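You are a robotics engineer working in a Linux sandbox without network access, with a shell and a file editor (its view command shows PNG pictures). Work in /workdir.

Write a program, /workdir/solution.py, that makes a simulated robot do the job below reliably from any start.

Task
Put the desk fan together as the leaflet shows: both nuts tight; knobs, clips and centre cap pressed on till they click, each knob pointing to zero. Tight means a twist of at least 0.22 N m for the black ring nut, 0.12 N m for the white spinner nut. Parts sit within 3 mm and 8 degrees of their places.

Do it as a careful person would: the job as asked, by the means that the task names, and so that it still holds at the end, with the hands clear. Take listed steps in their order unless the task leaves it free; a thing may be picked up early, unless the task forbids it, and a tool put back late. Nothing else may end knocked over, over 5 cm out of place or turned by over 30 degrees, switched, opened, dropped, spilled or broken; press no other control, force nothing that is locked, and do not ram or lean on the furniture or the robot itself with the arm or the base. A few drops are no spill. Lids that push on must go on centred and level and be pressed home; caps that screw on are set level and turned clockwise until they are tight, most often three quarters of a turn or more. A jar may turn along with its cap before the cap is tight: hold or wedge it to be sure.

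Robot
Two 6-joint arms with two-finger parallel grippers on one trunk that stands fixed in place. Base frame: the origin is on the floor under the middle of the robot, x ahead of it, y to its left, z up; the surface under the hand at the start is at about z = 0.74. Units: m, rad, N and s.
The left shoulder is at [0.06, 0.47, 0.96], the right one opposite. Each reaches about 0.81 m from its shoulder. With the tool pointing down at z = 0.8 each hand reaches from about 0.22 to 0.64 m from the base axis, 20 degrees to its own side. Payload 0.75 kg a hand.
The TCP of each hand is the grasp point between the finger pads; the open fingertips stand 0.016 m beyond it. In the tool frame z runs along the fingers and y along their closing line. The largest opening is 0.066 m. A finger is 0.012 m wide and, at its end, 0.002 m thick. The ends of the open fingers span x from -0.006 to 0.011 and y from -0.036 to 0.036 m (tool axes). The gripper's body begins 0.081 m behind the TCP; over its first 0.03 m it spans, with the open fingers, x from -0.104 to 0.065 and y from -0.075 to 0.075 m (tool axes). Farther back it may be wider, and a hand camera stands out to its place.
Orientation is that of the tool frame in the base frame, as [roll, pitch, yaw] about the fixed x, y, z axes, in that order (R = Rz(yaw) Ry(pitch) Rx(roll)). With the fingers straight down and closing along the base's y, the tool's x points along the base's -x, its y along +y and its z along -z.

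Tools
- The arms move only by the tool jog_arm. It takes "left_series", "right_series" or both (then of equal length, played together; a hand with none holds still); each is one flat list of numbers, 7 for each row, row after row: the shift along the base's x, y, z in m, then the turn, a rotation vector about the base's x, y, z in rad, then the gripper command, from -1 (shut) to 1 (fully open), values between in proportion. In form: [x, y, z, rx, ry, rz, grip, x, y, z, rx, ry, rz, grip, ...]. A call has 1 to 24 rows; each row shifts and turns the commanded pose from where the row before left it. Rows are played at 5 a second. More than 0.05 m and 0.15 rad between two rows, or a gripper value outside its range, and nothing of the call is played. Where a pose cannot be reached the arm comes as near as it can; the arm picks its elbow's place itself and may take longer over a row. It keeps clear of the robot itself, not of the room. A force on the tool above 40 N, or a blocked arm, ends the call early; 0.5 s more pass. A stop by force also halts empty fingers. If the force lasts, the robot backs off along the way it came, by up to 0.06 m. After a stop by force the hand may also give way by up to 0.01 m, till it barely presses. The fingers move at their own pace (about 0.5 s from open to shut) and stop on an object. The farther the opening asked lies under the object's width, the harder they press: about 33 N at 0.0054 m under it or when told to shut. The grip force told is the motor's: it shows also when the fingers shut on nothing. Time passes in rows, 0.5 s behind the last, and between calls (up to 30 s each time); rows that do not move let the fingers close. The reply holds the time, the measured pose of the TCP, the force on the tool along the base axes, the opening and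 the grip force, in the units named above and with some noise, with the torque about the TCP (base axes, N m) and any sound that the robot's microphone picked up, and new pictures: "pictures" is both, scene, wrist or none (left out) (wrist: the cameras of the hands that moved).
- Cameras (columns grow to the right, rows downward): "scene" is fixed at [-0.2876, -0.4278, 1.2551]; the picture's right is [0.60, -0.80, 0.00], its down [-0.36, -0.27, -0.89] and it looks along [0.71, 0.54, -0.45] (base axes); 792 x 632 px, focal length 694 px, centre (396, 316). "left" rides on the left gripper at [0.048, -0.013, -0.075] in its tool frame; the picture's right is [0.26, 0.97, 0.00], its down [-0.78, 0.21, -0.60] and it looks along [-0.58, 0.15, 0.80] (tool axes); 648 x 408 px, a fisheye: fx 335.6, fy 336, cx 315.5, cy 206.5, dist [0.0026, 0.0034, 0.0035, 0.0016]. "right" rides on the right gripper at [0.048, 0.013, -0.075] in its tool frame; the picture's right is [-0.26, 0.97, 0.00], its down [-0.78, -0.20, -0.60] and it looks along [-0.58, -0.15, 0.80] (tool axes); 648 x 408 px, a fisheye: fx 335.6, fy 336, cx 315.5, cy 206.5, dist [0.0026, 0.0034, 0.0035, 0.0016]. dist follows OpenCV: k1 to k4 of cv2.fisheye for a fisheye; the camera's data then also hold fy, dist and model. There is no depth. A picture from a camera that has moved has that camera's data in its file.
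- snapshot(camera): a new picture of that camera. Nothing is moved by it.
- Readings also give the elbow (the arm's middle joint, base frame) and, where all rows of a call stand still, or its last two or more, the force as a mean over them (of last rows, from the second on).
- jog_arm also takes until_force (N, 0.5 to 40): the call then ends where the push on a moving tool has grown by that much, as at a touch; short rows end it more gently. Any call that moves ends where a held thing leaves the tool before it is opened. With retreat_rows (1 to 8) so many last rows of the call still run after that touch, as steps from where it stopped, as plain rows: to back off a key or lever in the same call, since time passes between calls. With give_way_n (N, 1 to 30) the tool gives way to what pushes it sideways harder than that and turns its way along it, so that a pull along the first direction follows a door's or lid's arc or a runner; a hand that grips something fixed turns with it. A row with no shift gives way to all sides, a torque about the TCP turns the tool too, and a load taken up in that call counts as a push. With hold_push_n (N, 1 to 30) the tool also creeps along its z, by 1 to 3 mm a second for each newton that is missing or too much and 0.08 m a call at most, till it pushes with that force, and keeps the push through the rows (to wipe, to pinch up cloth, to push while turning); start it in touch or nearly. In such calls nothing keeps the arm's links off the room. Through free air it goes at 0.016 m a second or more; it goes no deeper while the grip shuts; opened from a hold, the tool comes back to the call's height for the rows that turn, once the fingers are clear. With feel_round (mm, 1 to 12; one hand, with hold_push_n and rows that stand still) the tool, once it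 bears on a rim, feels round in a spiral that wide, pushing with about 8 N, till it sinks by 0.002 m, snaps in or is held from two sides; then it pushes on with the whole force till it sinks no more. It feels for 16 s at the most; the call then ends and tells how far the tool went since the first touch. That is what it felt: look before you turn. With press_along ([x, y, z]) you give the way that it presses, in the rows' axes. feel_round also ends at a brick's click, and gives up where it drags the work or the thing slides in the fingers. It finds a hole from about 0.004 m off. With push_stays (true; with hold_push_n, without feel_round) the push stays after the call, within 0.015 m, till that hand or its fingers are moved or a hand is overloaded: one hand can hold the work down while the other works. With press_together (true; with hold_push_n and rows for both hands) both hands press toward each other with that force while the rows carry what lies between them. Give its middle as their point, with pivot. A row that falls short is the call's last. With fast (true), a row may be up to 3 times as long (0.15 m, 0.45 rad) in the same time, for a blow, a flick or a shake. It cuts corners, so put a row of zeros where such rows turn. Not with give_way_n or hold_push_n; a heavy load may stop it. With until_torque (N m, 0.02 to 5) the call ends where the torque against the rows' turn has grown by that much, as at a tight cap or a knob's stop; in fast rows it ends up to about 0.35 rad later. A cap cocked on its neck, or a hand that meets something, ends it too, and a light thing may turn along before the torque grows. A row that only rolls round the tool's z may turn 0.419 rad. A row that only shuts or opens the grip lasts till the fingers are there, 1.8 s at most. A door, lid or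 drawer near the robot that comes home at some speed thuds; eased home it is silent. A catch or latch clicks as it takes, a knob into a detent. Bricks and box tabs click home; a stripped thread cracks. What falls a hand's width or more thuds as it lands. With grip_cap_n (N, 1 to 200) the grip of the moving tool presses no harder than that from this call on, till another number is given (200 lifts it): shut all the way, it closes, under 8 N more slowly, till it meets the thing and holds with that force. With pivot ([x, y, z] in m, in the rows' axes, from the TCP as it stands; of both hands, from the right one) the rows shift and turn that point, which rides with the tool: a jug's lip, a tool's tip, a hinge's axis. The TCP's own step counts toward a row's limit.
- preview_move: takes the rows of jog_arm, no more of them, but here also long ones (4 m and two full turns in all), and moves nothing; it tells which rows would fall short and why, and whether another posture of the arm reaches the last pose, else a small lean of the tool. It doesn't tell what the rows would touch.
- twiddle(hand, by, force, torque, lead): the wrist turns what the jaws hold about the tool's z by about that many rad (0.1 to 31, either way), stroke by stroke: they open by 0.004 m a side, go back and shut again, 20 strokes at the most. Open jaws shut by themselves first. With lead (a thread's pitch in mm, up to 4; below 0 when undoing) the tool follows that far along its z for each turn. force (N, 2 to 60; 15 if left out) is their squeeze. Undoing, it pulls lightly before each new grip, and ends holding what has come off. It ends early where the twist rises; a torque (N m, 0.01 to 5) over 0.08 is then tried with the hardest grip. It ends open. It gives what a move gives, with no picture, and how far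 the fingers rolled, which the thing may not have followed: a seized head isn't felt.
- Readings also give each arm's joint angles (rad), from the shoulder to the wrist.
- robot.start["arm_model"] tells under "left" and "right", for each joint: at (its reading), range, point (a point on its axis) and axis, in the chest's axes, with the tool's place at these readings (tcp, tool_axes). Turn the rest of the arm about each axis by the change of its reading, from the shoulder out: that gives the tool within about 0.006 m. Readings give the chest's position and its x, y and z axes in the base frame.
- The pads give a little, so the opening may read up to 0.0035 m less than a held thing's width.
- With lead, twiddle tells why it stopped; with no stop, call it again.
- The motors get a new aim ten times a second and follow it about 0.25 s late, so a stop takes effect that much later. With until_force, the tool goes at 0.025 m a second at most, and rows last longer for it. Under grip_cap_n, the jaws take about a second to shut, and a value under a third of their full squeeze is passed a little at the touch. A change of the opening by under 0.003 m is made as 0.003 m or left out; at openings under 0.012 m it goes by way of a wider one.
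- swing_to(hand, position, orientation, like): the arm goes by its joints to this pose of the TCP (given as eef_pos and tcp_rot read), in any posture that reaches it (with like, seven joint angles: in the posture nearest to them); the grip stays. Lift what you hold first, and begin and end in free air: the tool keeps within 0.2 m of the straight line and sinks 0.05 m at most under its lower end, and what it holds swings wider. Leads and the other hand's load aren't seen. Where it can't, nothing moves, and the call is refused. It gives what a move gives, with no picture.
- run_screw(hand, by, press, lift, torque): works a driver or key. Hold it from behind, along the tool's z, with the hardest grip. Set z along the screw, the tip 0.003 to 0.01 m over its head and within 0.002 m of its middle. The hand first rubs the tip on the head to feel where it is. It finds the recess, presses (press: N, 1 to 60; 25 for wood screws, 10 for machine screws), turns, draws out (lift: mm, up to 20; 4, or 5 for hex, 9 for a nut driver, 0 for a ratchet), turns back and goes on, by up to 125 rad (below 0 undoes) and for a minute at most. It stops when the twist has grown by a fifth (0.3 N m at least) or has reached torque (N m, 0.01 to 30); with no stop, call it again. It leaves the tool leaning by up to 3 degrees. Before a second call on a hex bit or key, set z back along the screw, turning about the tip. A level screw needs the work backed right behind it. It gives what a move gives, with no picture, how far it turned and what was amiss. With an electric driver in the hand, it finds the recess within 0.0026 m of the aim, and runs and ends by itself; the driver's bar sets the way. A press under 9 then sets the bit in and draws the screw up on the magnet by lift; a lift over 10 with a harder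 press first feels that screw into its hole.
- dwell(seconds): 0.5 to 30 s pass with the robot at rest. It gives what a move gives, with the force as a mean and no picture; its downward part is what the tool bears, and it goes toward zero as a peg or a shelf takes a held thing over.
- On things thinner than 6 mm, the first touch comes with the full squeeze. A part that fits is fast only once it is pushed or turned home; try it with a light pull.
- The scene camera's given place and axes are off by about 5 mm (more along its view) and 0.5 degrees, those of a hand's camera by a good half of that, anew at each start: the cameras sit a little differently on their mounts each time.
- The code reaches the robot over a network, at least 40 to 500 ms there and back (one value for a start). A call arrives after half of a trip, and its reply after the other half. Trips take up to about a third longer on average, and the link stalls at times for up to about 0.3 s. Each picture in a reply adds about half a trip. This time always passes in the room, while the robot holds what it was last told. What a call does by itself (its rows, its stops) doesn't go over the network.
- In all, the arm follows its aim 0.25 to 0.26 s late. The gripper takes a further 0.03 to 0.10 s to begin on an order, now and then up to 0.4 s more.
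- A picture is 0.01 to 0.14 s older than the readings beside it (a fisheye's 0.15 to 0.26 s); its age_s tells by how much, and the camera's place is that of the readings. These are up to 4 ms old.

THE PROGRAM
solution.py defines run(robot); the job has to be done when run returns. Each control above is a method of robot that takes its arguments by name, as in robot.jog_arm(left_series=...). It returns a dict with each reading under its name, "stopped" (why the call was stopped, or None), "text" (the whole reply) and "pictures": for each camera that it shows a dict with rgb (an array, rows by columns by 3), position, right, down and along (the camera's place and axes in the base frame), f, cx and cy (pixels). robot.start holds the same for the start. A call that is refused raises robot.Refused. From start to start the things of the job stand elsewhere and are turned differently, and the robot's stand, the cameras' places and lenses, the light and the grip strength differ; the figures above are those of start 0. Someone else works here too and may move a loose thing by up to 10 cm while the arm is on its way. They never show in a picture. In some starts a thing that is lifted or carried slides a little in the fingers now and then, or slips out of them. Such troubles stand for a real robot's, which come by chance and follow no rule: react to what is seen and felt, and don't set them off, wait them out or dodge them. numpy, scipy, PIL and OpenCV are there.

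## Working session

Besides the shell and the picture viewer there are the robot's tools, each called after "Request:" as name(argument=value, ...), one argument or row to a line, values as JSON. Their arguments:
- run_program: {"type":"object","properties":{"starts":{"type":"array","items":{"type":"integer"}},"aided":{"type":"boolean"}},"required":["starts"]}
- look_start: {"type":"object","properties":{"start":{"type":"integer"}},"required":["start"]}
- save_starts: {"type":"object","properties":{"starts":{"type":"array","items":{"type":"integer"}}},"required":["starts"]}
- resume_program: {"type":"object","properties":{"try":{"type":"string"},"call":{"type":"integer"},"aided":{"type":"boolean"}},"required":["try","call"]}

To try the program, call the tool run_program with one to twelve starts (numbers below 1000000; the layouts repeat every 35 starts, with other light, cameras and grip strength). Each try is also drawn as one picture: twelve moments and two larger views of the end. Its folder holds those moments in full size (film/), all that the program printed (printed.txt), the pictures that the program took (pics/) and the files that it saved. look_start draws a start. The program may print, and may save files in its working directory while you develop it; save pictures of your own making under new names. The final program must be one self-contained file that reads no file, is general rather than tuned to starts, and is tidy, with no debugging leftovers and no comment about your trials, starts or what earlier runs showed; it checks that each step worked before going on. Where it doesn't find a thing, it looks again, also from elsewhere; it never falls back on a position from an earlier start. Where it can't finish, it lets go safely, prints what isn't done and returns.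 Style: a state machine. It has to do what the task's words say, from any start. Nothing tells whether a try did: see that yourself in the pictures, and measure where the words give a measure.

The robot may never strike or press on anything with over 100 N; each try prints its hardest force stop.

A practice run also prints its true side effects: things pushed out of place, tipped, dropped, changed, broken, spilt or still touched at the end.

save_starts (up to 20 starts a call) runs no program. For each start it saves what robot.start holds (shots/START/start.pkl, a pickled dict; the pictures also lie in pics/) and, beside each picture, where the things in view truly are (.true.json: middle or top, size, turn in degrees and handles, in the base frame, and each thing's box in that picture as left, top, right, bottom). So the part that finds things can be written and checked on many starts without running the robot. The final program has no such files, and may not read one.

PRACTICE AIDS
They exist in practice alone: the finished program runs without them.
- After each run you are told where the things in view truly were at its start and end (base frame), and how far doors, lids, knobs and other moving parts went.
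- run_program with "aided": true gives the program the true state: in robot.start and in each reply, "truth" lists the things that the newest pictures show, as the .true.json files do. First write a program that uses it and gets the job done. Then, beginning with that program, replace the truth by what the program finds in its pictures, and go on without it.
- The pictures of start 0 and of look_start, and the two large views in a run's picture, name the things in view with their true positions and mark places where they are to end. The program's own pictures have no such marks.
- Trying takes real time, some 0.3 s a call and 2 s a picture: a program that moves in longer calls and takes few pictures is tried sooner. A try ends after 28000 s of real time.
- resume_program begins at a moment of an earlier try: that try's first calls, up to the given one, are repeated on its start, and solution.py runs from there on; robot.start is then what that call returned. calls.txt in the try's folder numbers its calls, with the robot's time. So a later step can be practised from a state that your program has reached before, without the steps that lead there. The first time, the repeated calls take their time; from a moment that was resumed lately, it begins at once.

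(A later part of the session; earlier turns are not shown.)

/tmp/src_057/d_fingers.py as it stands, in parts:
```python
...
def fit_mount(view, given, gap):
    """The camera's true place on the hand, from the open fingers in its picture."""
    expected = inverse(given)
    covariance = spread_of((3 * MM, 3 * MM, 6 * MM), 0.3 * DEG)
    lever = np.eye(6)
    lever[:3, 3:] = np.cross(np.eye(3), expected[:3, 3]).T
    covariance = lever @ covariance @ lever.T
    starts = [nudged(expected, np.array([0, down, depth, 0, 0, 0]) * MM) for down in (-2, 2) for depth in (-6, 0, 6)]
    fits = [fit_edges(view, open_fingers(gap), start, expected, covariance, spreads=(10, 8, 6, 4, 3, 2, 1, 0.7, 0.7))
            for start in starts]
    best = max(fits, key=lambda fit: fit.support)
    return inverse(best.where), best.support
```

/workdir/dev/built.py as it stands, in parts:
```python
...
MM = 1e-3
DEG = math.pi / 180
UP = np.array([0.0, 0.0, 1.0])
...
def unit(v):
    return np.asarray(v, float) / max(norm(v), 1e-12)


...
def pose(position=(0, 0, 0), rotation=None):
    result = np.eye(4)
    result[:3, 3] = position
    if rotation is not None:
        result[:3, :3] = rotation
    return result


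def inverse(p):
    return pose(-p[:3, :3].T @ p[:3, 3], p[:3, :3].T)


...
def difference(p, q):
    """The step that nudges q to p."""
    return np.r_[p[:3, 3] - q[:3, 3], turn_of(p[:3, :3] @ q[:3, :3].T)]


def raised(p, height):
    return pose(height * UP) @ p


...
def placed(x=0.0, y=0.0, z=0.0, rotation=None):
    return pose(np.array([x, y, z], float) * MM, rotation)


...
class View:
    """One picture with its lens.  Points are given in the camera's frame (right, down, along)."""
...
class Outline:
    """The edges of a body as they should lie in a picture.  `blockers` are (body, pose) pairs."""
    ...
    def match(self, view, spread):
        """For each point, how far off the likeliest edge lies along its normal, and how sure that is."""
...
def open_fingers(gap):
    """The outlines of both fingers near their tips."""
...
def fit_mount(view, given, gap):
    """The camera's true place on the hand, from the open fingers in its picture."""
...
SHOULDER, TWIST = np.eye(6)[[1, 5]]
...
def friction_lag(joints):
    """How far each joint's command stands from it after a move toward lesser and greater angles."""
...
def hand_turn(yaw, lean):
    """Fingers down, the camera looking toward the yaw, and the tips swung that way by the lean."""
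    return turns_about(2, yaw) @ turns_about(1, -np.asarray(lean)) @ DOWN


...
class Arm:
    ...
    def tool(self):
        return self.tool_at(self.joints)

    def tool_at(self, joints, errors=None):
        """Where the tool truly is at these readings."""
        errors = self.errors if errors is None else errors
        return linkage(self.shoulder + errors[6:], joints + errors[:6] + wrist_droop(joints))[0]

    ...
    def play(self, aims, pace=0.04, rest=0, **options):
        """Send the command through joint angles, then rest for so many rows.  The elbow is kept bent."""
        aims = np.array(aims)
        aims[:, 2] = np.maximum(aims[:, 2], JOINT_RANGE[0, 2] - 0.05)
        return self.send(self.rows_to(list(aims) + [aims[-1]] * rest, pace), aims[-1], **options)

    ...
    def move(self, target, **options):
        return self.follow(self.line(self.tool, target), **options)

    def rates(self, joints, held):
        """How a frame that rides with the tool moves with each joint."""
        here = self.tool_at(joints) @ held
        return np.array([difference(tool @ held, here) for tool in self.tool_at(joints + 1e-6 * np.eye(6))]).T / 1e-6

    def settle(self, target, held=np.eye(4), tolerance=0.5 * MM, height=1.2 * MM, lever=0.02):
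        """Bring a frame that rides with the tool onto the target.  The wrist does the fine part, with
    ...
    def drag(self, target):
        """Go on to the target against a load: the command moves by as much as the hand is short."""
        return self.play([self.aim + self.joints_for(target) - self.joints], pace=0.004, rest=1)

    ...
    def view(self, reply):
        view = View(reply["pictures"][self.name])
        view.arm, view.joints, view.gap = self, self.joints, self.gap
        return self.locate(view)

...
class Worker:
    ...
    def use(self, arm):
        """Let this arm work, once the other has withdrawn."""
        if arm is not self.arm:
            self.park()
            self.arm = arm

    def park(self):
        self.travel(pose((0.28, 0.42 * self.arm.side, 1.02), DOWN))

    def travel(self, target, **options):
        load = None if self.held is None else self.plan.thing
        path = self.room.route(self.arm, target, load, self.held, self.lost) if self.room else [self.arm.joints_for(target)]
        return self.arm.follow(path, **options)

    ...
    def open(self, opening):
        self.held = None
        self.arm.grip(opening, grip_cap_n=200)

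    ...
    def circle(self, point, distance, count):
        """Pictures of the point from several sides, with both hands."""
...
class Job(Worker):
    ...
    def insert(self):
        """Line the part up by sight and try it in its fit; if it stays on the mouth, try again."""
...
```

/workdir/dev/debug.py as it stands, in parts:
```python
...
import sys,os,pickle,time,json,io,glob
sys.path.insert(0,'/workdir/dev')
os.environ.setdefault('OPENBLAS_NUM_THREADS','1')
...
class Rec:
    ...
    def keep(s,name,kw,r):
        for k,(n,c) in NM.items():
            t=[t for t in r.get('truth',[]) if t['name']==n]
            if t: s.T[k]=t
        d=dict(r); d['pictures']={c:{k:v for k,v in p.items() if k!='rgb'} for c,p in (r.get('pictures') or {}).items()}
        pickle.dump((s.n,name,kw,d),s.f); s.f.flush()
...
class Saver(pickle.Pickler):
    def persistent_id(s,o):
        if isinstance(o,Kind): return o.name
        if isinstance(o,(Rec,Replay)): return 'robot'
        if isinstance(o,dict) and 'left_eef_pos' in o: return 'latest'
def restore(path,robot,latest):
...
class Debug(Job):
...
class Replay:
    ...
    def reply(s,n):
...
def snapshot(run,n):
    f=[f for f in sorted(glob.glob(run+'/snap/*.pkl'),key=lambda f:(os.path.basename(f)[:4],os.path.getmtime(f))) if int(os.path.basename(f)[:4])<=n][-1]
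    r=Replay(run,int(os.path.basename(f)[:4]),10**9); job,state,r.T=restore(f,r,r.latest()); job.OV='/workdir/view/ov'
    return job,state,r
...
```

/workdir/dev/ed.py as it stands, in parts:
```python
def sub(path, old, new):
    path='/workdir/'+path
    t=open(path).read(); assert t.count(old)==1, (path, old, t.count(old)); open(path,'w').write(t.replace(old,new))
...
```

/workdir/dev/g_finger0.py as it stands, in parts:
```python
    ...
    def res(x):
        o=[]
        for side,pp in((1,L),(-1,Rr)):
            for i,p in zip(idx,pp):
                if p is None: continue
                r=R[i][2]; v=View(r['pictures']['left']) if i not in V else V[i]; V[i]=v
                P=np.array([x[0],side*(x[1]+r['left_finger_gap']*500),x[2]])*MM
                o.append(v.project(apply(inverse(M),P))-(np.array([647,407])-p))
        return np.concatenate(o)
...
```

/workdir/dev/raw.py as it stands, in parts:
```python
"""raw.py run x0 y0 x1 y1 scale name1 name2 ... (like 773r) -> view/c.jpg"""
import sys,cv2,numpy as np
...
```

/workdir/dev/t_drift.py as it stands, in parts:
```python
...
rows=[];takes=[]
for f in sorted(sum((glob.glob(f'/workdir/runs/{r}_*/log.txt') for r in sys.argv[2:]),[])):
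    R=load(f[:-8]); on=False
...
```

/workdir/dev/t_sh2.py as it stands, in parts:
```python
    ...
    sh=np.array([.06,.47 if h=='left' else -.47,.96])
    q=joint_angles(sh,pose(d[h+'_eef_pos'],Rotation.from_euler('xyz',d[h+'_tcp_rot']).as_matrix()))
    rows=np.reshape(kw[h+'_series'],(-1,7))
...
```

```bash
cd /workdir; cat > dev/t_mount.py <<'EOF'
import sys,glob; sys.path.insert(0,'/workdir/dev')
from debug import *
for run in sorted(sum((glob.glob(f'/workdir/runs/{r}_*') for r in sys.argv[1:]),[])):
    try: job,state,r=snapshot(run,30)
    except Exception as e: print(run,e); continue
    st=r.reply(0); out=[]
    for arm in job.arms:
        given=inverse(pose(st[arm.name+'_eef_pos'],Rotation.from_euler('xyz',st[arm.name+'_tcp_rot']).as_matrix()))@View(st['pictures'][arm.name]).pose
        out.append(difference(arm.mount,given)*U)
    print(run[-12:],*out)
EOF
python dev/t_mount.py 057 048
```

```text
048_start116 [ 1.2  1.8 -2.1 -0.1  0.  -0. ] [-3.2  1.1 -1.  -0.2  0.   0.3]
048_start117 [-4.1  4.2  5.4 -0.1  0.  -0.1] [-0.7 -0.8 -0.3  0.1 -0.2 -0.1]
048_start118 [-5.5  3.   0.5 -0.2 -0.4  0.1] [-1.   1.  -2.5  0.   0.  -0. ]
048_start119 [-0.9 -0.3 -6.2 -0.1 -0.1  0. ] [ 2.  -1.8 -1.8 -0.1 -0.1  0.1]
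048_start123 [ 1.1 -1.7 -3.6  0.1  0.  -0. ] [-0.4 -0.4 -4.6  0.  -0.3  0.1]
048_start125 [ 0.9 -0.2 -6.8 -0.2 -0.1  0.2] [-1.   2.4 -2.8  0.1 -0.2  0.1]
048_start126 [-6.4  2.3  3.6 -0.1 -0.1 -0.1] [ 1.8  2.8 -2.2  0.  -0.  -0.1]
048_start130 [-2.9  2.9  1.5 -0.  -0.  -0.1] [-0.7  0.9  0.1 -0.1 -0.3  0. ]
057_start128 [-4.9  4.1  4.2 -0.  -0.  -0.1] [ 2.7 -4.1 -3.4  0.1  0.   0. ]
057_start129 [-0.9  2.7 -0.6  0.1  0.1 -0.1] [-1.   0.6 -2.9  0.  -0.2  0. ]
057_start131 [-3.1 -1.5  2.6 -0.1  0.   0.2] [-4.8 -3.5  1.9  0.2 -0.  -0. ]
057_start132 [-0.1  0.1 -0.2 -0.1  0.   0.1] [ 0.6 -0.8 -2.5  0.1 -0.  -0. ]
057_start133 [-2.2  3.   0.6  0.   0.1 -0.2] [-5.  -0.2 -0.6  0.  -0.1 -0.1]
057_start134 [-0.6  0.3 -3.3 -0.1  0.1  0.1] [ 1.4  0.9 -0.5 -0.   0.  -0. ]
057_start136 [-2.5  2.6  2.1 -0.1 -0.1 -0.1] [ 3.1 -4.2 -4.2 -0.1 -0.1  0.1]
057_start138 [-4.1 -1.1  1.3 -0.2 -0.3  0.3] [-5.9 -2.1  1.6  0.  -0.   0. ]
057_start139 [ 1.4 -2.7 -2.1 -0.1 -0.   0.1] [-1.7 -1.2 -0.3  0.1 -0.  -0.1]
057_start140 [-3.9 -2.2  1.7  0.  -0.3  0.1] [-4.9 -1.1  2.8 -0.1 -0.3  0.2]
057_start141 [ 0.3 -1.1 -1.   0.  -0.   0. ] [ 4.1 -0.5  0.3 -0.   0.   0. ]
057_start142 [-0.9  0.7 -6.2 -0.1 -0.1  0. ] [-3.5  0.3  2.6  0.1  0.3 -0.2]
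```

```bash
cd /workdir; cat > dev/t_loose.py <<'EOF'
import sys,re,glob,pickle,numpy as np
np.set_printoptions(precision=1,suppress=True,linewidth=200)
def load(run):
    R={}
    with open(run+'/rec.pkl','rb') as f:
        while True:
            try: e=pickle.load(f); R[e[0]]=e
            except Exception: break
    return R
allr=[]
for f in sorted(sum((glob.glob(f'/workdir/runs/{r}_*/log.txt') for r in sys.argv[1:]),[])):
    R=load(f[:-8]); rows=[]
    for l in open(f):
        if 'PLAN' in l: arm='left' if ' left ' in l else 'right'; kind=l.split('PLAN ')[1].split(' '+arm)[0]
        m=re.match(r'\[(\d+)\]\s+loose sup ([\d.]+)/\d+ .* at \[(.*?)\] yaw \S+ tilt (\d+) TRUE \[(.*?)\]',l)
        if m and kind not in('stand','propeller') and float(m[2])>.7 and int(m[4])<5:
            e=np.array(m[3].split(),float)[:2]-np.array(m[5].split(),float)[:2]
            if np.linalg.norm(e)<25:
                j=np.array(R[int(m[1])][3][arm+'_joint angles']); rows.append((arm=='left',*e,*j[[0,1,3,4,5,6]],int(m[1])))
    A=np.array(rows); allr+=rows
    print(f.split('/')[3],*[f"{a} n={len(B)} mean {B[:,1:3].mean(0)} sd {B[:,1:3].std(0)} max {np.linalg.norm(B[:,1:3],axis=1).max():.0f}" for a,B in(('L',A[A[:,0]==1]),('R',A[A[:,0]==0])) if len(B)])
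    if '128' in f: print(np.round(A,1))
EOF
python dev/t_loose.py 057 048
```

```text
048_start116 L n=19 mean [0.2 4. ] sd [1.3 2. ] max 8 R n=16 mean [3.2 3.9] sd [1.2 0.7] max 7
048_start117 L n=21 mean [-3.  -1.3] sd [0.9 1.1] max 5 R n=13 mean [-1.2  0.5] sd [1.7 0.9] max 4
048_start118 L n=21 mean [ 4.  -3.3] sd [2.  1.6] max 9 R n=14 mean [-1.9 -2.8] sd [2.2 1.7] max 6
048_start119 L n=16 mean [-1.3  2.9] sd [1.8 1.1] max 5 R n=2 mean [1.2 2.1] sd [0.2 0.2] max 3
048_start123 L n=16 mean [3.1 4. ] sd [1.8 1.4] max 7 R n=18 mean [5.4 5.6] sd [1.7 2.2] max 12
048_start125 L n=18 mean [ 3.1 -5.5] sd [1.  1.8] max 10 R n=25 mean [ 0.6 -3.5] sd [1.7 1.4] max 6
048_start126 L n=12 mean [-2.5  4.9] sd [1.4 1.5] max 9 R n=22 mean [0.8 6.1] sd [1.9 0.9] max 8
048_start130 L n=71 mean [ 4.2 -6.1] sd [1.7 1.9] max 14 R n=12 mean [-0.7 -3.5] sd [2.1 1. ] max 6
057_start128 L n=6 mean [-2.8 -4.8] sd [5.9 1. ] max 9 R n=2 mean [ 6.  -1.4] sd [0.6 0.1] max 7
[[  1.    6.4  -4.1   0.9   0.3   1.9   0.    0.7   0.1  24. ]
 [  1.    4.6  -3.    0.8   0.7   1.5   0.    1.   -0.   25. ]
 [  0.    6.6  -1.3   1.1   0.3   2.1  -0.6   0.6   1.2 158. ]
 [  0.    5.4  -1.5   1.    0.5   1.8  -0.4   0.7   1.3 159. ]
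 [  1.   -6.6  -5.8   0.6  -0.    2.3   0.    0.9  -1.6 186. ]
 [  1.   -7.   -5.2   0.7  -0.    2.3   0.    0.9  -1.6 187. ]
 [  1.   -6.9  -5.4   0.6  -0.    2.3   0.    0.9  -1.6 222. ]
 [  1.   -7.2  -5.3   0.7  -0.    2.3   0.    0.9  -1.6 223. ]]
057_start129 L n=11 mean [ 3.4 -1.8] sd [1.7 2.4] max 7 R n=24 mean [-0.3 -1.6] sd [1.4 1.6] max 6
057_start131 L n=13 mean [ 2.6 -2.4] sd [1.  1.9] max 6 R n=22 mean [-2.7 -2.3] sd [1.1 1.7] max 6
057_start132 L n=17 mean [-1.3  2.7] sd [1.7 1.6] max 8 R n=20 mean [1.2 2.6] sd [1.1 1.1] max 5
057_start133 L n=24 mean [-3.1  3.7] sd [1.8 2. ] max 8 R n=20 mean [-2.   3.9] sd [3.9 4.4] max 12
057_start134 L n=12 mean [ 3.8 -2.5] sd [1.3 1.3] max 6 R n=20 mean [ 1.2 -1.2] sd [1.7 1.6] max 5
057_start136 L n=15 mean [-2.1 -8.4] sd [2.  1.2] max 12 R n=43 mean [-3.4 -2.5] sd [3.4 2.7] max 11
057_start138 L n=17 mean [5.6 4.5] sd [1.3 1.4] max 11 R n=19 mean [3.3 3.6] sd [6.1 4. ] max 17
057_start139 L n=17 mean [10.5 -5.9] sd [2.2 2.5] max 16 R n=27 mean [ 5.3 -4.9] sd [1.5 1.3] max 10
057_start140 L n=13 mean [-1.9 -0.7] sd [1.3 0.6] max 4 R n=22 mean [-3.4  1.2] sd [1.  1.1] max 6
057_start141 L n=20 mean [-1.7  5.3] sd [2.2 2.5] max 10 R n=23 mean [5.6 8.6] sd [3. 2.] max 14
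057_start142 L n=22 mean [-2.  -0.9] sd [1.  0.7] max 4 R n=14 mean [-2.7  0.1] sd [1.6 1. ] max 6
```

```bash
cd /workdir; cat > /tmp/m.py <<'EOF'
import sys; sys.path.insert(0,'/workdir/dev')
from debug import *
run='runs/057_start128'
job,state,r=snapshot(run,30); arm=job.arms[0]; st=r.reply(0)
given=inverse(pose(st['left_eef_pos'],Rotation.from_euler('xyz',st['left_tcp_rot']).as_matrix()))@View(st['pictures']['left']).pose
ims=[]
for n in sorted(r.pic):
    d=r.reply(n)
    if 'left' in d['pictures'] and (n<45 or n in(186,188)) and 'left_finger_gap' in d:
        v=View(d['pictures']['left']); gap=d['left_finger_gap']
        m,s=fit_mount(v,given,gap); print(n,round(gap*1e3,1),round(s,2),difference(m,given)*U, d['pictures']['left']['f'],d['pictures']['left']['cx'],d['pictures']['left']['cy'])
        if n in(4,188):
            c=cv2.resize((v.smooth[:,:,::-1]>>8).astype(np.uint8),None,fx=2,fy=2,interpolation=cv2.INTER_CUBIC); c=(255*(c/255.)**.6).astype(np.uint8)
            for x,y in Outline(v,open_fingers(gap),inverse(arm.mount)).pixels: cv2.circle(c,(int(2*x+1),int(2*y+1)),1,(0,0,255),-1)
            ims.append(c[150:])
cv2.imwrite('view/c.jpg',np.vstack(ims))
EOF
python /tmp/m.py
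```

```text
0 66.1 0.92 [ 0.8  0.3  0.8 -0.2  0.1 -0.1] 335.6 315.5 206.5
3 66.1 0.97 [ 0.9  0.3  0.8 -0.1  0.  -0.1] 335.6 315.5 206.5
4 66.1 0.94 [ 0.9  0.3  0.8 -0.2  0.  -0.1] 335.6 315.5 206.5
5 66.1 0.97 [ 0.9  0.4  0.8 -0.1  0.  -0. ] 335.6 315.5 206.5
6 66.1 0.95 [ 0.9  0.3  0.7 -0.2  0.1 -0.1] 335.6 315.5 206.5
7 66.1 0.95 [ 0.8  0.3  0.8 -0.2  0.  -0. ] 335.6 315.5 206.5
8 66.1 0.96 [ 0.9  0.3  0.7 -0.2  0.  -0. ] 335.6 315.5 206.5
20 66.1 0.91 [ 0.9  0.1  0.7 -0.2  0.1 -0.1] 335.6 315.5 206.5
21 66.1 0.95 [ 0.9  0.2  0.7 -0.1  0.  -0.1] 335.6 315.5 206.5
22 66.1 0.9 [ 0.9  0.2  0.6 -0.2  0.1 -0.1] 335.6 315.5 206.5
23 66.1 0.97 [ 0.8  0.3  0.8 -0.1  0.1 -0.1] 335.6 315.5 206.5
24 30.0 0.95 [ 0.6  0.5  1.  -0.1  0.1  0. ] 335.6 315.5 206.5
25 30.0 0.94 [ 0.7  0.4  1.1 -0.1  0.1 -0.1] 335.6 315.5 206.5
41 10.1 0.86 [ 0.3  0.7  1.7 -0.1  0.2  0.1] 335.6 315.5 206.5
42 30.0 0.94 [ 0.7  0.7  1.1 -0.   0.1  0. ] 335.6 315.5 206.5
186 39.8 0.62 [-1.9  2.3  7.2 -0.1  0.1 -0. ] 335.6 315.5 206.5
188 39.8 0.55 [ 0.7  0.6  0.9 -0.1  0.2  0. ] 335.6 315.5 206.5
```

View /workdir/view/c.jpg

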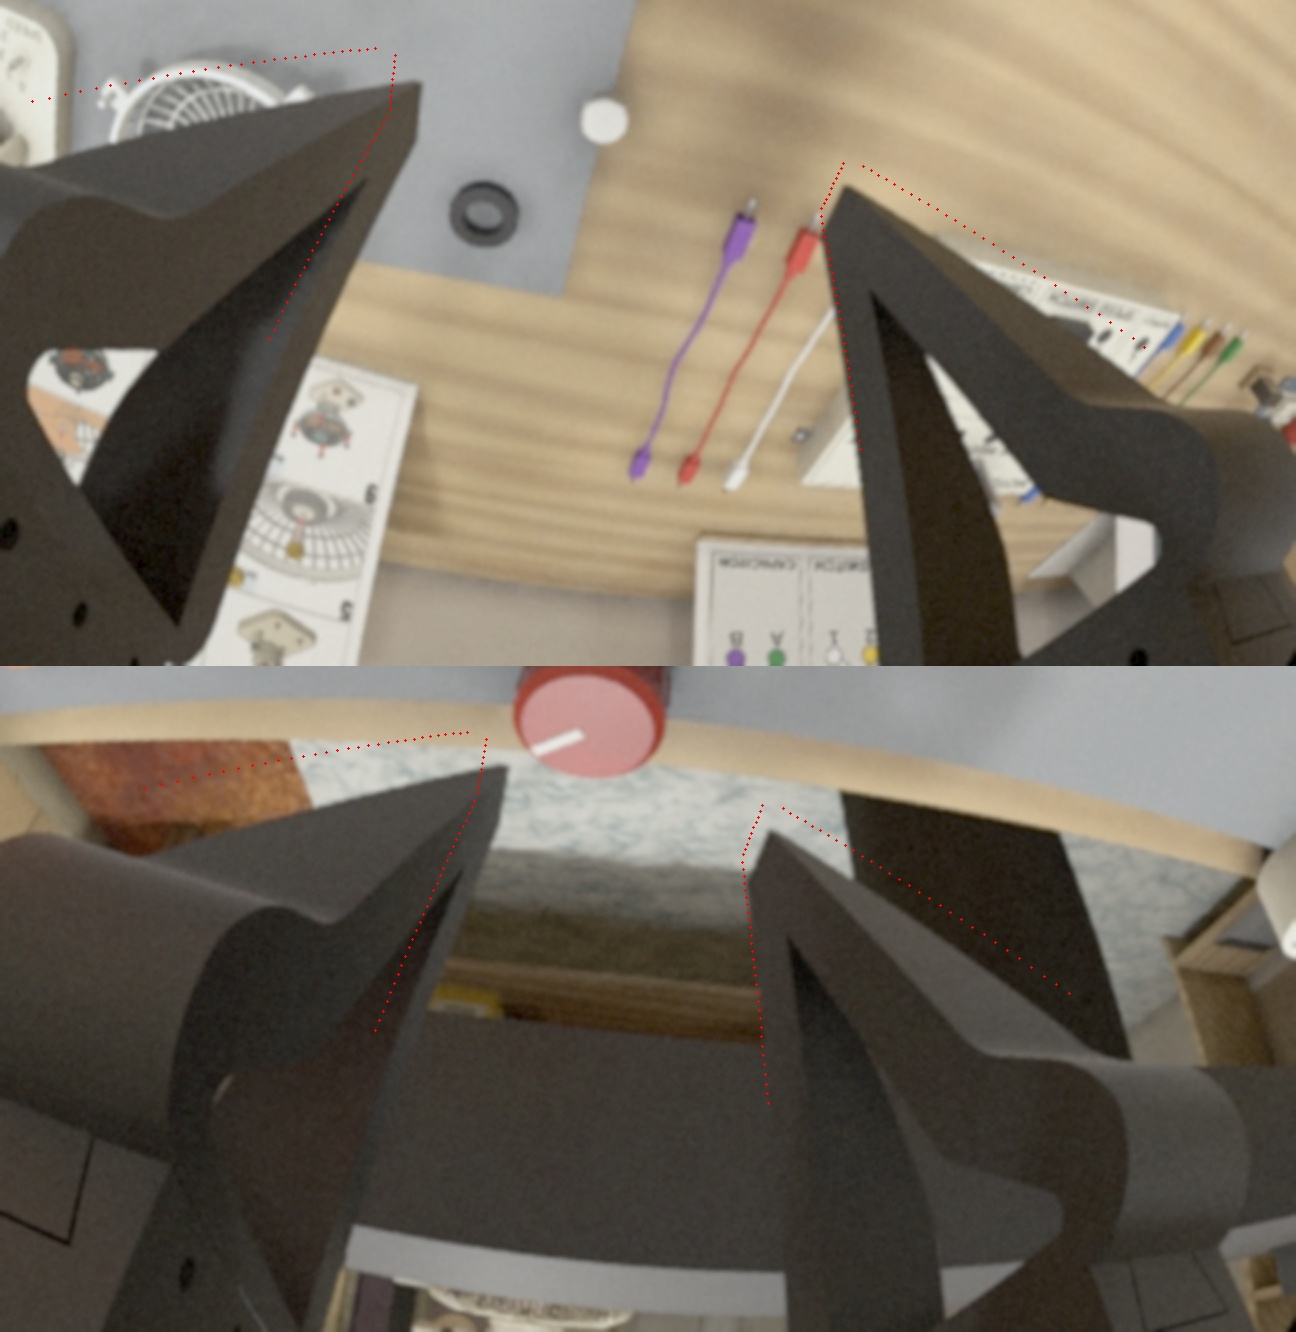

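```bash
cd /workdir; cat > dev/t_mount.py <<'EOF'
import sys,glob; sys.path.insert(0,'/workdir/dev')
from debug import *
for run in sorted(sum((glob.glob(f'/workdir/runs/{r}_*') for r in sys.argv[1:]),[])):
    try: job,state,r=snapshot(run,30)
    except Exception as e: print(run,e); continue
    st=r.reply(0); out=[]
    for arm in job.arms:
        given=inverse(pose(st[arm.name+'_eef_pos'],Rotation.from_euler('xyz',st[arm.name+'_tcp_rot']).as_matrix()))@View(st['pictures'][arm.name]).pose
        ds=[d for d in map(r.reply,[n for n in sorted(r.pic) if 0<n<20]) if arm.name in d['pictures']][2:6]
        m,s=max((fit_mount(View(d['pictures'][arm.name]),given,d[arm.name+'_finger_gap']) for d in ds),key=lambda f:f[1])
        out+=[arm.name,'used-refit',(difference(arm.mount,m)*U)[:3],'refit-given',(difference(m,given)*U)[:3],round(s,2)]
    print(run[-12:],*out)
EOF
python dev/t_mount.py 057 048; grep -n "fit_mount" -r /tmp/src_045 /tmp/src_046 /tmp/src_048 | cut -c1-200
```

```text
048_start116 left used-refit [-0.6  0.8  1.3] refit-given [ 1.8  1.  -3.4] 0.97 right used-refit [ 0.  -0.1  0. ] refit-given [-3.2  1.2 -1.1] 0.97
048_start117 left used-refit [0.  0.3 0. ] refit-given [-4.2  3.9  5.4] 0.97 right used-refit [ 0.2  0.5 -1.4] refit-given [-0.9 -1.3  1.1] 0.98
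048_start118 left used-refit [0.  0.2 0.1] refit-given [-5.6  2.8  0.4] 0.97 right used-refit [ 0.  -0.1  0.1] refit-given [-1.   1.2 -2.6] 0.98
048_start119 left used-refit [ 0.   0.2 -0. ] refit-given [-1.  -0.5 -6.1] 0.97 right used-refit [ 0.9  0.6 -1.5] refit-given [ 1.1 -2.4 -0.3] 0.98
048_start123 left used-refit [ 0.4  0.4 -1.2] refit-given [ 0.7 -2.1 -2.4] 0.97 right used-refit [ 0.1 -0.  -0.1] refit-given [-0.4 -0.4 -4.5] 0.97
048_start125 left used-refit [-0.   0.1 -0. ] refit-given [ 0.9 -0.3 -6.8] 0.97 right used-refit [ 0.  -0.  -0.1] refit-given [-1.   2.4 -2.7] 0.97
048_start126 left used-refit [0.  0.2 0.1] refit-given [-6.4  2.   3.5] 0.98 right used-refit [ 1.3 -0.3 -1.8] refit-given [ 0.4  3.2 -0.3] 0.97
048_start130 left used-refit [-4.3  3.3  2. ] refit-given [ 1.4 -0.4 -0.6] 0.97 right used-refit [ 0.8  0.1 -2.7] refit-given [-1.5  0.8  2.8] 0.98
057_start128 left used-refit [-5.8  3.7  3.4] refit-given [0.9 0.4 0.8] 0.97 right used-refit [ 0.4  0.1 -0.4] refit-given [ 2.3 -4.1 -3. ] 0.97
057_start129 left used-refit [-0.6  1.   2.2] refit-given [-0.3  1.7 -2.8] 0.98 right used-refit [-0.  -0.1  0.2] refit-given [-1.   0.7 -3.1] 0.97
057_start131 left used-refit [ 0.   0.3 -0. ] refit-given [-3.2 -1.8  2.6] 0.98 right used-refit [-0.  -0.2  0.1] refit-given [-4.8 -3.3  1.8] 0.98
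057_start132 left used-refit [-0.5  0.8  1.2] refit-given [ 0.3 -0.8 -1.5] 0.97 right used-refit [-0.1 -0.3  0.1] refit-given [ 0.7 -0.5 -2.7] 0.98
057_start133 left used-refit [ 0.1 -0.1  0. ] refit-given [-2.2  3.1  0.5] 0.97 right used-refit [-6.8 -0.6  0.9] refit-given [ 1.8  0.5 -1.5] 0.97
057_start134 left used-refit [-0.   0.1  0.1] refit-given [-0.6  0.2 -3.3] 0.97 right used-refit [-0.6  0.3  1. ] refit-given [ 2.   0.5 -1.4] 0.97
057_start136 left used-refit [-0.   0.1  0. ] refit-given [-2.5  2.5  2.1] 0.98 right used-refit [ 4.3 -3.9 -7.6] refit-given [-1.2 -0.3  3.4] 0.97
057_start138 left used-refit [ 0.   0.4 -0.2] refit-given [-4.1 -1.6  1.5] 0.95 right used-refit [-7.7 -2.1  1.5] refit-given [ 1.7 -0.1  0.1] 0.97
057_start139 left used-refit [-0.8 -0.3  1.5] refit-given [ 2.2 -2.5 -3.6] 0.97 right used-refit [-0.   0.   0.1] refit-given [-1.6 -1.2 -0.4] 0.98
057_start140 left used-refit [-0.  -0.   0.1] refit-given [-3.9 -2.2  1.6] 0.98 right used-refit [-0.   0.1  0.1] refit-given [-4.9 -1.1  2.7] 0.98
057_start141 left used-refit [-0.3  0.1 -0.2] refit-given [ 0.6 -1.2 -0.8] 0.98 right used-refit [-0.7 -0.3  0.5] refit-given [ 4.7 -0.3 -0.2] 0.97
057_start142 left used-refit [-0.   0.2  0.1] refit-given [-0.9  0.5 -6.3] 0.97 right used-refit [-0.  -0.1 -0. ] refit-given [-3.5  0.4  2.7] 0.97
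/tmp/src_045/i_skills.py:79:                arm.mount = max((fit_mount(view, arm.mount, view.gap) for view in own[2:]), key=lambda found: found[1])[0]
/tmp/src_045/d_fingers.py:47:def fit_mount(view, given, gap):
/tmp/src_046/i_skills.py:81:                arm.mount = max((fit_mount(view, arm.mount, view.gap) for view in own[2:]), key=lambda found: found[1])[0]
/tmp/src_046/d_fingers.py:47:def fit_mount(view, given, gap):
/tmp/src_048/i_skills.py:82:                arm.mount = max((fit_mount(view, arm.mount, view.gap) for view in own[2:]), key=lambda found: found[1])[0]
/tmp/src_048/d_fingers.py:47:def fit_mount(view, given, gap):grep: /tmp/src_045/__pycache__/d_fingers.cpython-313.pyc: binary file matches
grep: /tmp/src_046/__pycache__/d_fingers.cpython-313.pyc: binary file matches
grep: /tmp/src_048/__pycache__/d_fingers.cpython-313.pyc: binary file matches
```

```bash
cd /workdir; python - <<'EOF'
import sys; sys.path.insert(0,'dev')
from ed import *
sub('src/d_fingers.py','''    expected = inverse(given)
''','''    expected, view.free[:] = inverse(given), True
''')
EOF
python dev/build.py lib
cat > solution.py <<'EOF'
import sys; sys.path.insert(0,'/workdir/dev')
from debug import *
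def run(robot):
    job=Debug(Rec(robot)); rng=np.random.default_rng(1); held=placed(2.5,0,21)
    job.use(job.arms[1]); out=[]
    for arm,x,y,yaw,lean in ((1,.295,-.06,45,0),(1,.415,-.06,100,10),(0,.415,.06,-100,35),(0,.295,.06,-45,10)):
        arm=job.arms[arm]; job.use(arm); arm.opening=0.012
        base=pose((x,y,.945),hand_turn(yaw*DEG,lean*DEG))
        job.travel(raised(base,.02),rest=1)
        for k in range(16):
            t=pose(np.r_[rng.normal(0,1.5e-3,2),0])@base@held
            arm.settle(raised(t,7*MM),held,1.5*MM,2.5*MM)
            t=pose(np.r_[rng.normal(0,.6e-3,2),0])@t
            arm.settle(raised(t,5.5*MM),held,.6*MM,2.5*MM)
            q0=arm.joints; p0=arm.tool@held; u=unit((p0[:3,3]-arm.shoulder)*[1,1,0]); v=np.cross(UP,u)
            if k%2==0:
                arm.move(pose(raised(t,-6*MM)[:3,3]-p0[:3,3])@arm.tool,free=False,pace=.004,rest=1); want=raised(t,-6*MM)[:3,3]
            else:
                rate=arm.rates(q0,held)[:,1]; step=(t[2,3]-6*MM-p0[2,3])/rate[2]
                low,high=friction_lag(q0); arm.play([np.where(SHOULDER,q0+high,arm.neutral),np.where(SHOULDER,q0+high+step,arm.neutral)],pace=.004,rest=1)
                q=q0+SHOULDER*(arm.joints-q0); want=(arm.tool_at(q)@held)[:3,3]*[1,1,0]+UP*(t[2,3]-6*MM)
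            d=(arm.tool@held)[:3,3]-want; e=p0[:3,3]-t[:3,3]
            print(arm.name,x,'AB'[k%2],'aim',np.array([e@u,e@v])*1e3,'end',np.array([d@u,d@v,d[2]])*1e3,'dq',(arm.joints-q0)*1e3)
            arm.move(raised(arm.tool,12*MM),free=False,pace=.005,rest=2)
        job.park()
EOF
```

```text
(no output)
```

Request:
run_program(
  starts=[140],
)

```text
start 140: the program ran to its end; ended at 663 s after 332 calls; force stops 0; side effects: none; picture: runs/058_start140/film.png
truly, at the start (base frame, m): desk fan stand middle [0.559, 0.093, 0.82], turned 94.0 degrees; small white guard middle [0.564, 0.269, 0.772], turned -80.0 degrees; hub spacer middle [0.264, 0.308, 0.744], turned -96.0 degrees; small orange propeller middle [0.308, 0.215, 0.758], turned -14.0 degrees; small teal guard middle [0.52, -0.14, 0.77], turned 37.0 degrees; black speed knob middle [0.271, -0.014, 0.754], turned -34.0 degrees; red timer knob middle [0.363, -0.078, 0.756], turned 149.0 degrees; black ring nut middle [0.572, 0.431, 0.753], turned -153.0 degrees; white spinner nut middle [0.384, 0.447, 0.753], turned -122.0 degrees; rim clip middle [0.35, 0.116, 0.754], turned 167.0 degrees; rim clip middle [0.353, -0.12, 0.754], turned -46.0 degrees; rim clip middle [0.315, -0.217, 0.754], turned -144.0 degrees; rim clip middle [0.34, -0.278, 0.754], turned 25.0 degrees; centre cap middle [0.524, -0.286, 0.755], turned 4.0 degrees; grey work board middle [0.452, 0.05, 0.744], turned -90.0 degrees; purple plug middle [0.543, 0.541, 0.746], turned 90.0 degrees
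truly, at the end (base frame, m): desk fan stand middle [0.559, 0.093, 0.82], turned 94.0 degrees; small white guard middle [0.564, 0.269, 0.772], turned -80.0 degrees; hub spacer middle [0.264, 0.308, 0.744], turned -96.0 degrees; small orange propeller middle [0.308, 0.215, 0.758], turned -14.0 degrees; small teal guard middle [0.52, -0.14, 0.77], turned 37.0 degrees; black speed knob middle [0.271, -0.014, 0.754], turned -34.0 degrees; red timer knob middle [0.363, -0.078, 0.756], turned 149.0 degrees; black ring nut middle [0.572, 0.431, 0.753], turned -153.0 degrees; white spinner nut middle [0.384, 0.447, 0.753], turned -122.0 degrees; rim clip middle [0.35, 0.116, 0.754], turned 167.0 degrees; rim clip middle [0.353, -0.12, 0.754], turned -46.0 degrees; rim clip middle [0.315, -0.217, 0.754], turned -144.0 degrees; rim clip middle [0.34, -0.278, 0.754], turned 25.0 degrees; centre cap middle [0.524, -0.286, 0.755], turned 4.0 degrees; purple plug middle [0.543, 0.541, 0.746], turned 90.0 degrees; red plug middle [0.543, 0.583, 0.746], turned 90.0 degrees
.415 B aim [0.5 0.3] end [1.2 0.8 0.1] dq [ 0.  24.4 -0.6  1.  -5.7  1.5]
left 0.415 A aim [0.1 0.2] end [ 0.8  0.8 -0.4] dq [  0.5  12.3  22.9 -13.7 -33.5  25.2]
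left 0.415 B aim [0.8 0.6] end [1.5 0.8 0.7] dq [-0.7 23.2 -0.4  2.3 -8.  -2.3]
left 0.415 A aim [ 0.4 -0.2] end [0.4 0.4 0.3] dq [ -0.5   6.   27.5 -10.4 -36.4  20.3]
left 0.415 B aim [1.6 0.7] end [1.7 0.4 2. ] dq [-0.3 21.7  0.2 -2.1 -8.4 -1.2]
left 0.415 A aim [0.2 0.4] end [ 0.4  1.5 -1.2] dq [ -0.1  12.1  27.2  -9.3 -38.3  21.5]
left 0.415 B aim [-0.2  0.2] end [-0.2  0.1 -0.8] dq [-0.  24.6  0.4  1.2  0.1 -3.1]
left 0.415 A aim [-0.2 -0.2] end [-0.2 -0.4  0.7] dq [ -0.   13.4  18.5 -11.5 -24.3  27. ]
left 0.415 B aim [0.2 0.3] end [-0.7 -0.8 -1.8] dq [-1.4 24.3  1.6  1.3  1.1  1.1]
left 0.415 A aim [-0.2 -0.5] end [ 0.4 -2.6  0.5] dq [ -1.7  16.5  18.8 -19.  -25.8  26.2]
left 0.415 B aim [ 0.3 -0.3] end [ 0.2 -0.6  1.1] dq [ 0.1 19.3  2.2 -5.6 -2.3  5.5]
left 0.415 A aim [ 0.5 -0.3] end [-0.2 -0.9  0.7] dq [ -2.3  10.2  25.4  -8.3 -31.1  18. ]
left 0.415 B aim [-0.4 -0.4] end [ 0.3 -0.5  0.5] dq [-0.3 21.9 -2.1 -1.8  1.8 -2.2]
left 0.295 A aim [-0.2  0.1] end [-0.3 -0.   0.9] dq [  0.1  12.1  26.6   0.3 -38.8  -9.9]
left 0.295 B aim [-0.1 -0.3] end [-0.5 -0.6  0.7] dq [ 0.6 26.3  0.9 -4.6  0.7  3.3]
left 0.295 A aim [ 0.4 -0.1] end [-0.   0.1  0.7] dq [ -0.3  11.6  22.8   2.1 -31.9  -1.5]
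left 0.295 B aim [-0.5  0.2] end [ 0.8  0.1 -1.3] dq [ 0.1 27.4 -1.   0.4 -2.3 -1.2]
left 0.295 A aim [ 0.3 -0.1] end [-0.4  0.  -0.2] dq [  0.1   9.2  31.9   1.5 -43.   -0.9]
left 0.295 B aim [0.1 0.3] end [0.4 0.  2.2] dq [-0.6 21.  -0.2  1.6 -1.5 -0.4]
left 0.295 A aim [-0.1  0.1] end [-0.2  0.5  0.3] dq [  0.6  10.2  21.4   1.5 -31.4  -5.5]
left 0.295 B aim [-0.1 -0.5] end [0.3 0.7 0.6] dq [-0.5 26.3 -2.6  4.5  2.6 -3.5]
left 0.295 A aim [ 0.2 -0.3] end [-0.5 -0.1 -0.1] dq [  0.5  11.5  26.4   1.  -35.7  -0.6]
left 0.295 B aim [-0.3  0.1] end [ 0.1 -0.4  0.8] dq [-0.7 26.3 -0.1 -0.2 -0.2 -1.8]
left 0.295 A aim [-0.2 -0.5] end [-0.1 -0.   0.8] dq [  0.1  12.   22.9   2.9 -34.3  -0.9]
left 0.295 B aim [-0.2  0.1] end [0.1 0.1 1.7] dq [-0.6 24.2  0.5  1.9 -1.2 -2.6]
left 0.295 A aim [-0.3  0.5] end [ 0.2  0.7 -0.2] dq [ -0.2  15.8  20.5   2.5 -33.7  -8.1]
left 0.295 B aim [ 0.3 -0.2] end [ 0.2 -0.3 -0.1] dq [-0.3 26.9 -0.2 -0.8 -0.9  0.7]
left 0.295 A aim [-0.4  0.4] end [0.9 0.3 0.7] dq [ -0.3  16.1  20.8   1.1 -37.9  -0.7]
left 0.295 B aim [0.5 0. ] end [1.1 0.2 1.6] dq [ 0.7 24.3  1.2 -0.4 -6.9  0.6]
```

```bash
cd /workdir; cat > /tmp/a.py <<'EOF'
import re,sys,numpy as np
np.set_printoptions(precision=2,suppress=True,linewidth=200)
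D={}
for l in open(sys.argv[1]):
    m=re.findall(r'\[(.*?)\]',l)
    if len(m)==3 and ' aim ' in l: D.setdefault(tuple(l.split()[:3]),[]).append(np.concatenate([np.array(x.split(),float) for x in m]))
for k,v in sorted(D.items(),key=lambda kv:kv[0][2]):
    v=np.array(v); print(k,len(v),'aim rms',np.sqrt((v[:,:2]**2).mean(0)),'end mean',v[:,2:5].mean(0),'rms',np.sqrt((v[:,2:5]**2).mean(0)),'dq sd',v[:,5:].std(0))
EOF
python /tmp/a.py runs/058_start140/printed.txt
```

```text
('right', '0.295', 'A') 8 aim rms [0.31 0.15] end mean [0.49 0.14 0.09] rms [0.61 0.57 0.64] dq sd [0.88 2.1  2.87 1.52 2.35 1.68]
('right', '0.415', 'A') 8 aim rms [0.24 0.22] end mean [-0.01 -0.01 -0.98] rms [0.86 0.64 1.34] dq sd [0.7  3.27 5.28 2.7  6.12 3.4 ]
('left', '0.415', 'A') 8 aim rms [0.26 0.3 ] end mean [ 0.35 -0.1   0.07] rms [0.57 1.17 0.61] dq sd [0.87 2.81 3.18 3.12 4.73 3.56]
('left', '0.295', 'A') 8 aim rms [0.28 0.31] end mean [-0.05  0.19  0.36] rms [0.42 0.33 0.57] dq sd [0.32 2.29 3.65 0.8  3.65 3.53]
('right', '0.295', 'B') 8 aim rms [0.44 0.32] end mean [0.21 0.02 0.31] rms [0.76 0.22 1.35] dq sd [0.71 2.84 1.17 1.74 3.67 1.27]
('right', '0.415', 'B') 8 aim rms [0.27 0.27] end mean [-0.49  0.25 -0.99] rms [0.79 0.46 1.56] dq sd [0.73 3.08 2.24 2.37 2.74 1.22]
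('left', '0.415', 'B') 8 aim rms [0.69 0.41] end mean [0.51 0.06 0.45] rms [0.95 0.59 1.28] dq sd [0.47 2.3  1.32 2.43 3.73 2.93]
('left', '0.295', 'B') 8 aim rms [0.31 0.26] end mean [ 0.31 -0.03  0.78] rms [0.55 0.38 1.3 ] dq sd [0.52 1.96 1.12 2.45 2.57 2.02]
```

```bash
cd /workdir; cat > solution.py <<'EOF'
import sys; sys.path.insert(0,'/workdir/dev')
from debug import *
def run(robot):
    job=Debug(Rec(robot)); rng=np.random.default_rng(robot.start['left_eef_pos'][0].__hash__()%1000); held=placed(2.5,0,21)
    job.use(job.arms[1]); out=[]; f=open('out.txt','w')
    for arm,x,y,yaw,lean in ((1,.295,-.06,45,0),(1,.415,-.06,100,10),(0,.415,.06,-100,35),(0,.295,.06,-45,10)):
        arm=job.arms[arm]; job.use(arm); arm.opening=0.012
        base=pose((x,y,.945),hand_turn(yaw*DEG,lean*DEG))
        job.travel(raised(base,.02),rest=1)
        for k in range(24):
            t=pose(np.r_[rng.normal(0,1.5e-3,2),0])@base@held
            arm.settle(raised(t,7*MM),held,1.5*MM,2.5*MM)
            t=pose(np.r_[rng.normal(0,.6e-3,2),0])@t
            arm.settle(raised(t,(5.5 if k%3==0 else 7.5)*MM),held,.6*MM,2.5*MM)
            q0=arm.joints; p0=arm.tool@held; u=unit((p0[:3,3]-arm.shoulder)*[1,1,0]); v=np.cross(UP,u)
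            to=lambda h: pose(raised(t,h*MM)[:3,3]-(arm.tool@held)[:3,3])@arm.tool
            if k%3==0:
                arm.move(to(-1),free=False,pace=.004,rest=1)
            elif k%3==1:
                arm.move(to(3.5),free=False,pace=.004,rest=1); p0=arm.tool@held
                arm.drag(to(-1))
            else:
                arm.move(to(4.5),free=False,pace=.004,rest=1)
                arm.drag(to(2)); p0=arm.tool@held
                arm.drag(to(-1))
            d=(arm.tool@held)[:3,3]-raised(t,-1*MM)[:3,3]; e=p0[:3,3]-t[:3,3]
            print(arm.name,x,'ACD'[k%3],'aim',np.round(np.array([e@u,e@v])*1e3,2),'end',np.array([d@u,d@v,d[2]])*1e3,'dq',(arm.joints-q0)*1e3,file=f,flush=True)
            arm.move(raised(arm.tool,10*MM),free=False,pace=.005,rest=2)
        job.park()
EOF
```

```text
(no output)
```

Request:
run_program(
  starts=[140,141],
)

```text
start 140: the program ran to its end; ended at 1066 s after 593 calls; force stops 0; side effects: none; picture: runs/059_start140/film.png
truly, at the start (base frame, m): desk fan stand middle [0.559, 0.093, 0.82], turned 94.0 degrees; small white guard middle [0.564, 0.269, 0.772], turned -80.0 degrees; hub spacer middle [0.264, 0.308, 0.744], turned -96.0 degrees; small orange propeller middle [0.308, 0.215, 0.758], turned -14.0 degrees; small teal guard middle [0.52, -0.14, 0.77], turned 37.0 degrees; black speed knob middle [0.271, -0.014, 0.754], turned -34.0 degrees; red timer knob middle [0.363, -0.078, 0.756], turned 149.0 degrees; black ring nut middle [0.572, 0.431, 0.753], turned -153.0 degrees; white spinner nut middle [0.384, 0.447, 0.753], turned -122.0 degrees; rim clip middle [0.35, 0.116, 0.754], turned 167.0 degrees; rim clip middle [0.353, -0.12, 0.754], turned -46.0 degrees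; rim clip middle [0.315, -0.217, 0.754], turned -144.0 degrees; rim clip middle [0.34, -0.278, 0.754], turned 25.0 degrees; centre cap middle [0.524, -0.286, 0.755], turned 4.0 degrees; grey work board middle [0.452, 0.05, 0.744], turned -90.0 degrees; purple plug middle [0.543, 0.541, 0.746], turned 90.0 degrees
truly, at the end (base frame, m): desk fan stand middle [0.559, 0.093, 0.82], turned 94.0 degrees; small white guard middle [0.564, 0.269, 0.772], turned -80.0 degrees; hub spacer middle [0.264, 0.308, 0.744], turned -96.0 degrees; small orange propeller middle [0.308, 0.215, 0.758], turned -14.0 degrees; small teal guard middle [0.52, -0.14, 0.77], turned 37.0 degrees; black speed knob middle [0.271, -0.014, 0.754], turned -34.0 degrees; red timer knob middle [0.363, -0.078, 0.756], turned 149.0 degrees; black ring nut middle [0.572, 0.431, 0.753], turned -153.0 degrees; white spinner nut middle [0.384, 0.447, 0.753], turned -122.0 degrees; rim clip middle [0.35, 0.116, 0.754], turned 167.0 degrees; rim clip middle [0.353, -0.12, 0.754], turned -46.0 degrees; rim clip middle [0.315, -0.217, 0.754], turned -144.0 degrees; rim clip middle [0.34, -0.278, 0.754], turned 25.0 degrees; centre cap middle [0.524, -0.286, 0.755], turned 4.0 degrees; purple plug middle [0.543, 0.541, 0.746], turned 90.0 degrees; red plug middle [0.543, 0.583, 0.746], turned 90.0 degrees

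start 141: the program ran to its end; ended at 1174 s after 608 calls; force stops 0; side effects: none; picture: runs/059_start141/film.png
truly, at the start (base frame, m): desk fan stand middle [0.497, -0.029, 0.82], turned 61.0 degrees; small white guard middle [0.522, 0.167, 0.772], turned -90.0 degrees; hub spacer middle [0.441, 0.34, 0.752], turned -15.0 degrees; small orange propeller middle [0.302, 0.303, 0.758], turned -20.0 degrees; small teal guard middle [0.379, -0.248, 0.77], turned -84.0 degrees; black speed knob middle [0.362, 0.074, 0.756], turned -136.0 degrees; red timer knob middle [0.361, -0.408, 0.756], turned 28.0 degrees; black ring nut middle [0.568, 0.351, 0.753], turned -14.0 degrees; white spinner nut middle [0.27, 0.1, 0.755], turned -123.0 degrees; rim clip middle [0.64, -0.081, 0.746], turned 147.0 degrees; rim clip middle [0.309, -0.039, 0.754], turned -32.0 degrees; rim clip middle [0.343, -0.119, 0.754], turned 71.0 degrees; rim clip middle [0.591, -0.177, 0.754], turned 172.0 degrees; centre cap middle [0.569, -0.402, 0.755], turned 7.0 degrees; grey work board middle [0.444, -0.038, 0.744], turned -90.0 degrees
truly, at the end (base frame, m): desk fan stand middle [0.497, -0.029, 0.82], turned 61.0 degrees; small white guard middle [0.522, 0.167, 0.772], turned -90.0 degrees; hub spacer middle [0.441, 0.34, 0.752], turned -15.0 degrees; small orange propeller middle [0.302, 0.303, 0.758], turned -20.0 degrees; small teal guard middle [0.379, -0.248, 0.77], turned -84.0 degrees; black speed knob middle [0.362, 0.074, 0.756], turned -136.0 degrees; red timer knob middle [0.361, -0.408, 0.756], turned 28.0 degrees; black ring nut middle [0.568, 0.351, 0.753], turned -14.0 degrees; white spinner nut middle [0.27, 0.1, 0.755], turned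 -123.0 degrees; rim clip middle [0.64, -0.081, 0.746], turned 147.0 degrees; rim clip middle [0.309, -0.039, 0.754], turned -32.0 degrees; rim clip middle [0.343, -0.119, 0.754], turned 71.0 degrees; rim clip middle [0.591, -0.177, 0.754], turned 172.0 degrees; centre cap middle [0.569, -0.402, 0.755], turned 7.0 degrees; purple plug middle [0.543, 0.441, 0.746], turned 90.0 degrees; red plug middle [0.543, 0.483, 0.746], turned 90.0 degrees
```

```bash
cd /workdir; cat runs/059_*/out.txt > /tmp/o.txt; python /tmp/a.py /tmp/o.txt
```

```text
('right', '0.295', 'A') 16 aim rms [0.27 0.31] end mean [ 0.59  0.06 -0.09] rms [0.84 0.41 0.66] dq sd [0.53 2.27 3.84 2.06 4.72 1.3 ]
('right', '0.415', 'A') 16 aim rms [0.35 0.35] end mean [-0.07 -0.38 -0.44] rms [0.5  0.66 1.42] dq sd [0.48 3.   6.35 1.75 5.79 2.98]
('left', '0.415', 'A') 16 aim rms [0.36 0.28] end mean [-0.06 -0.44  0.09] rms [0.49 0.67 0.83] dq sd [0.38 2.68 4.39 2.85 4.56 3.66]
('left', '0.295', 'A') 16 aim rms [0.28 0.31] end mean [-0.38  0.07  0.44] rms [0.47 0.35 0.72] dq sd [0.85 2.02 3.48 1.28 4.59 4.79]
('right', '0.295', 'C') 16 aim rms [0.81 0.29] end mean [-0.03  0.16 -0.42] rms [0.48 0.3  0.92] dq sd [0.85 2.55 4.46 1.62 4.23 1.21]
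('right', '0.415', 'C') 16 aim rms [0.64 0.31] end mean [-0.31 -0.17  0.07] rms [0.58 0.28 1.42] dq sd [0.59 5.58 8.83 1.87 8.85 3.31]
('left', '0.415', 'C') 16 aim rms [0.76 0.72] end mean [-0.11 -0.23 -0.07] rms [0.42 0.63 0.84] dq sd [0.72 2.86 5.55 3.03 5.57 4.74]
('left', '0.295', 'C') 16 aim rms [0.37 0.32] end mean [-0.18 -0.12 -0.11] rms [0.35 0.37 0.45] dq sd [1.18 2.01 1.87 1.82 3.32 2.18]
('right', '0.295', 'D') 16 aim rms [0.36 0.48] end mean [-0.01  0.18  0.35] rms [0.38 0.39 0.72] dq sd [0.98 3.13 4.92 1.9  5.98 1.96]
('right', '0.415', 'D') 16 aim rms [0.52 0.28] end mean [0.03 0.04 0.88] rms [0.62 0.25 1.62] dq sd [0.83 3.66 5.7  2.5  6.6  2.73]
('left', '0.415', 'D') 16 aim rms [0.4  0.76] end mean [-0.14 -0.06 -0.04] rms [0.46 0.61 0.84] dq sd [1.81 3.27 5.78 4.84 5.   5.58]
('left', '0.295', 'D') 16 aim rms [0.48 0.47] end mean [0.16 0.05 0.44] rms [0.28 0.41 1.15] dq sd [0.98 2.85 3.58 1.32 4.31 3.59]
```

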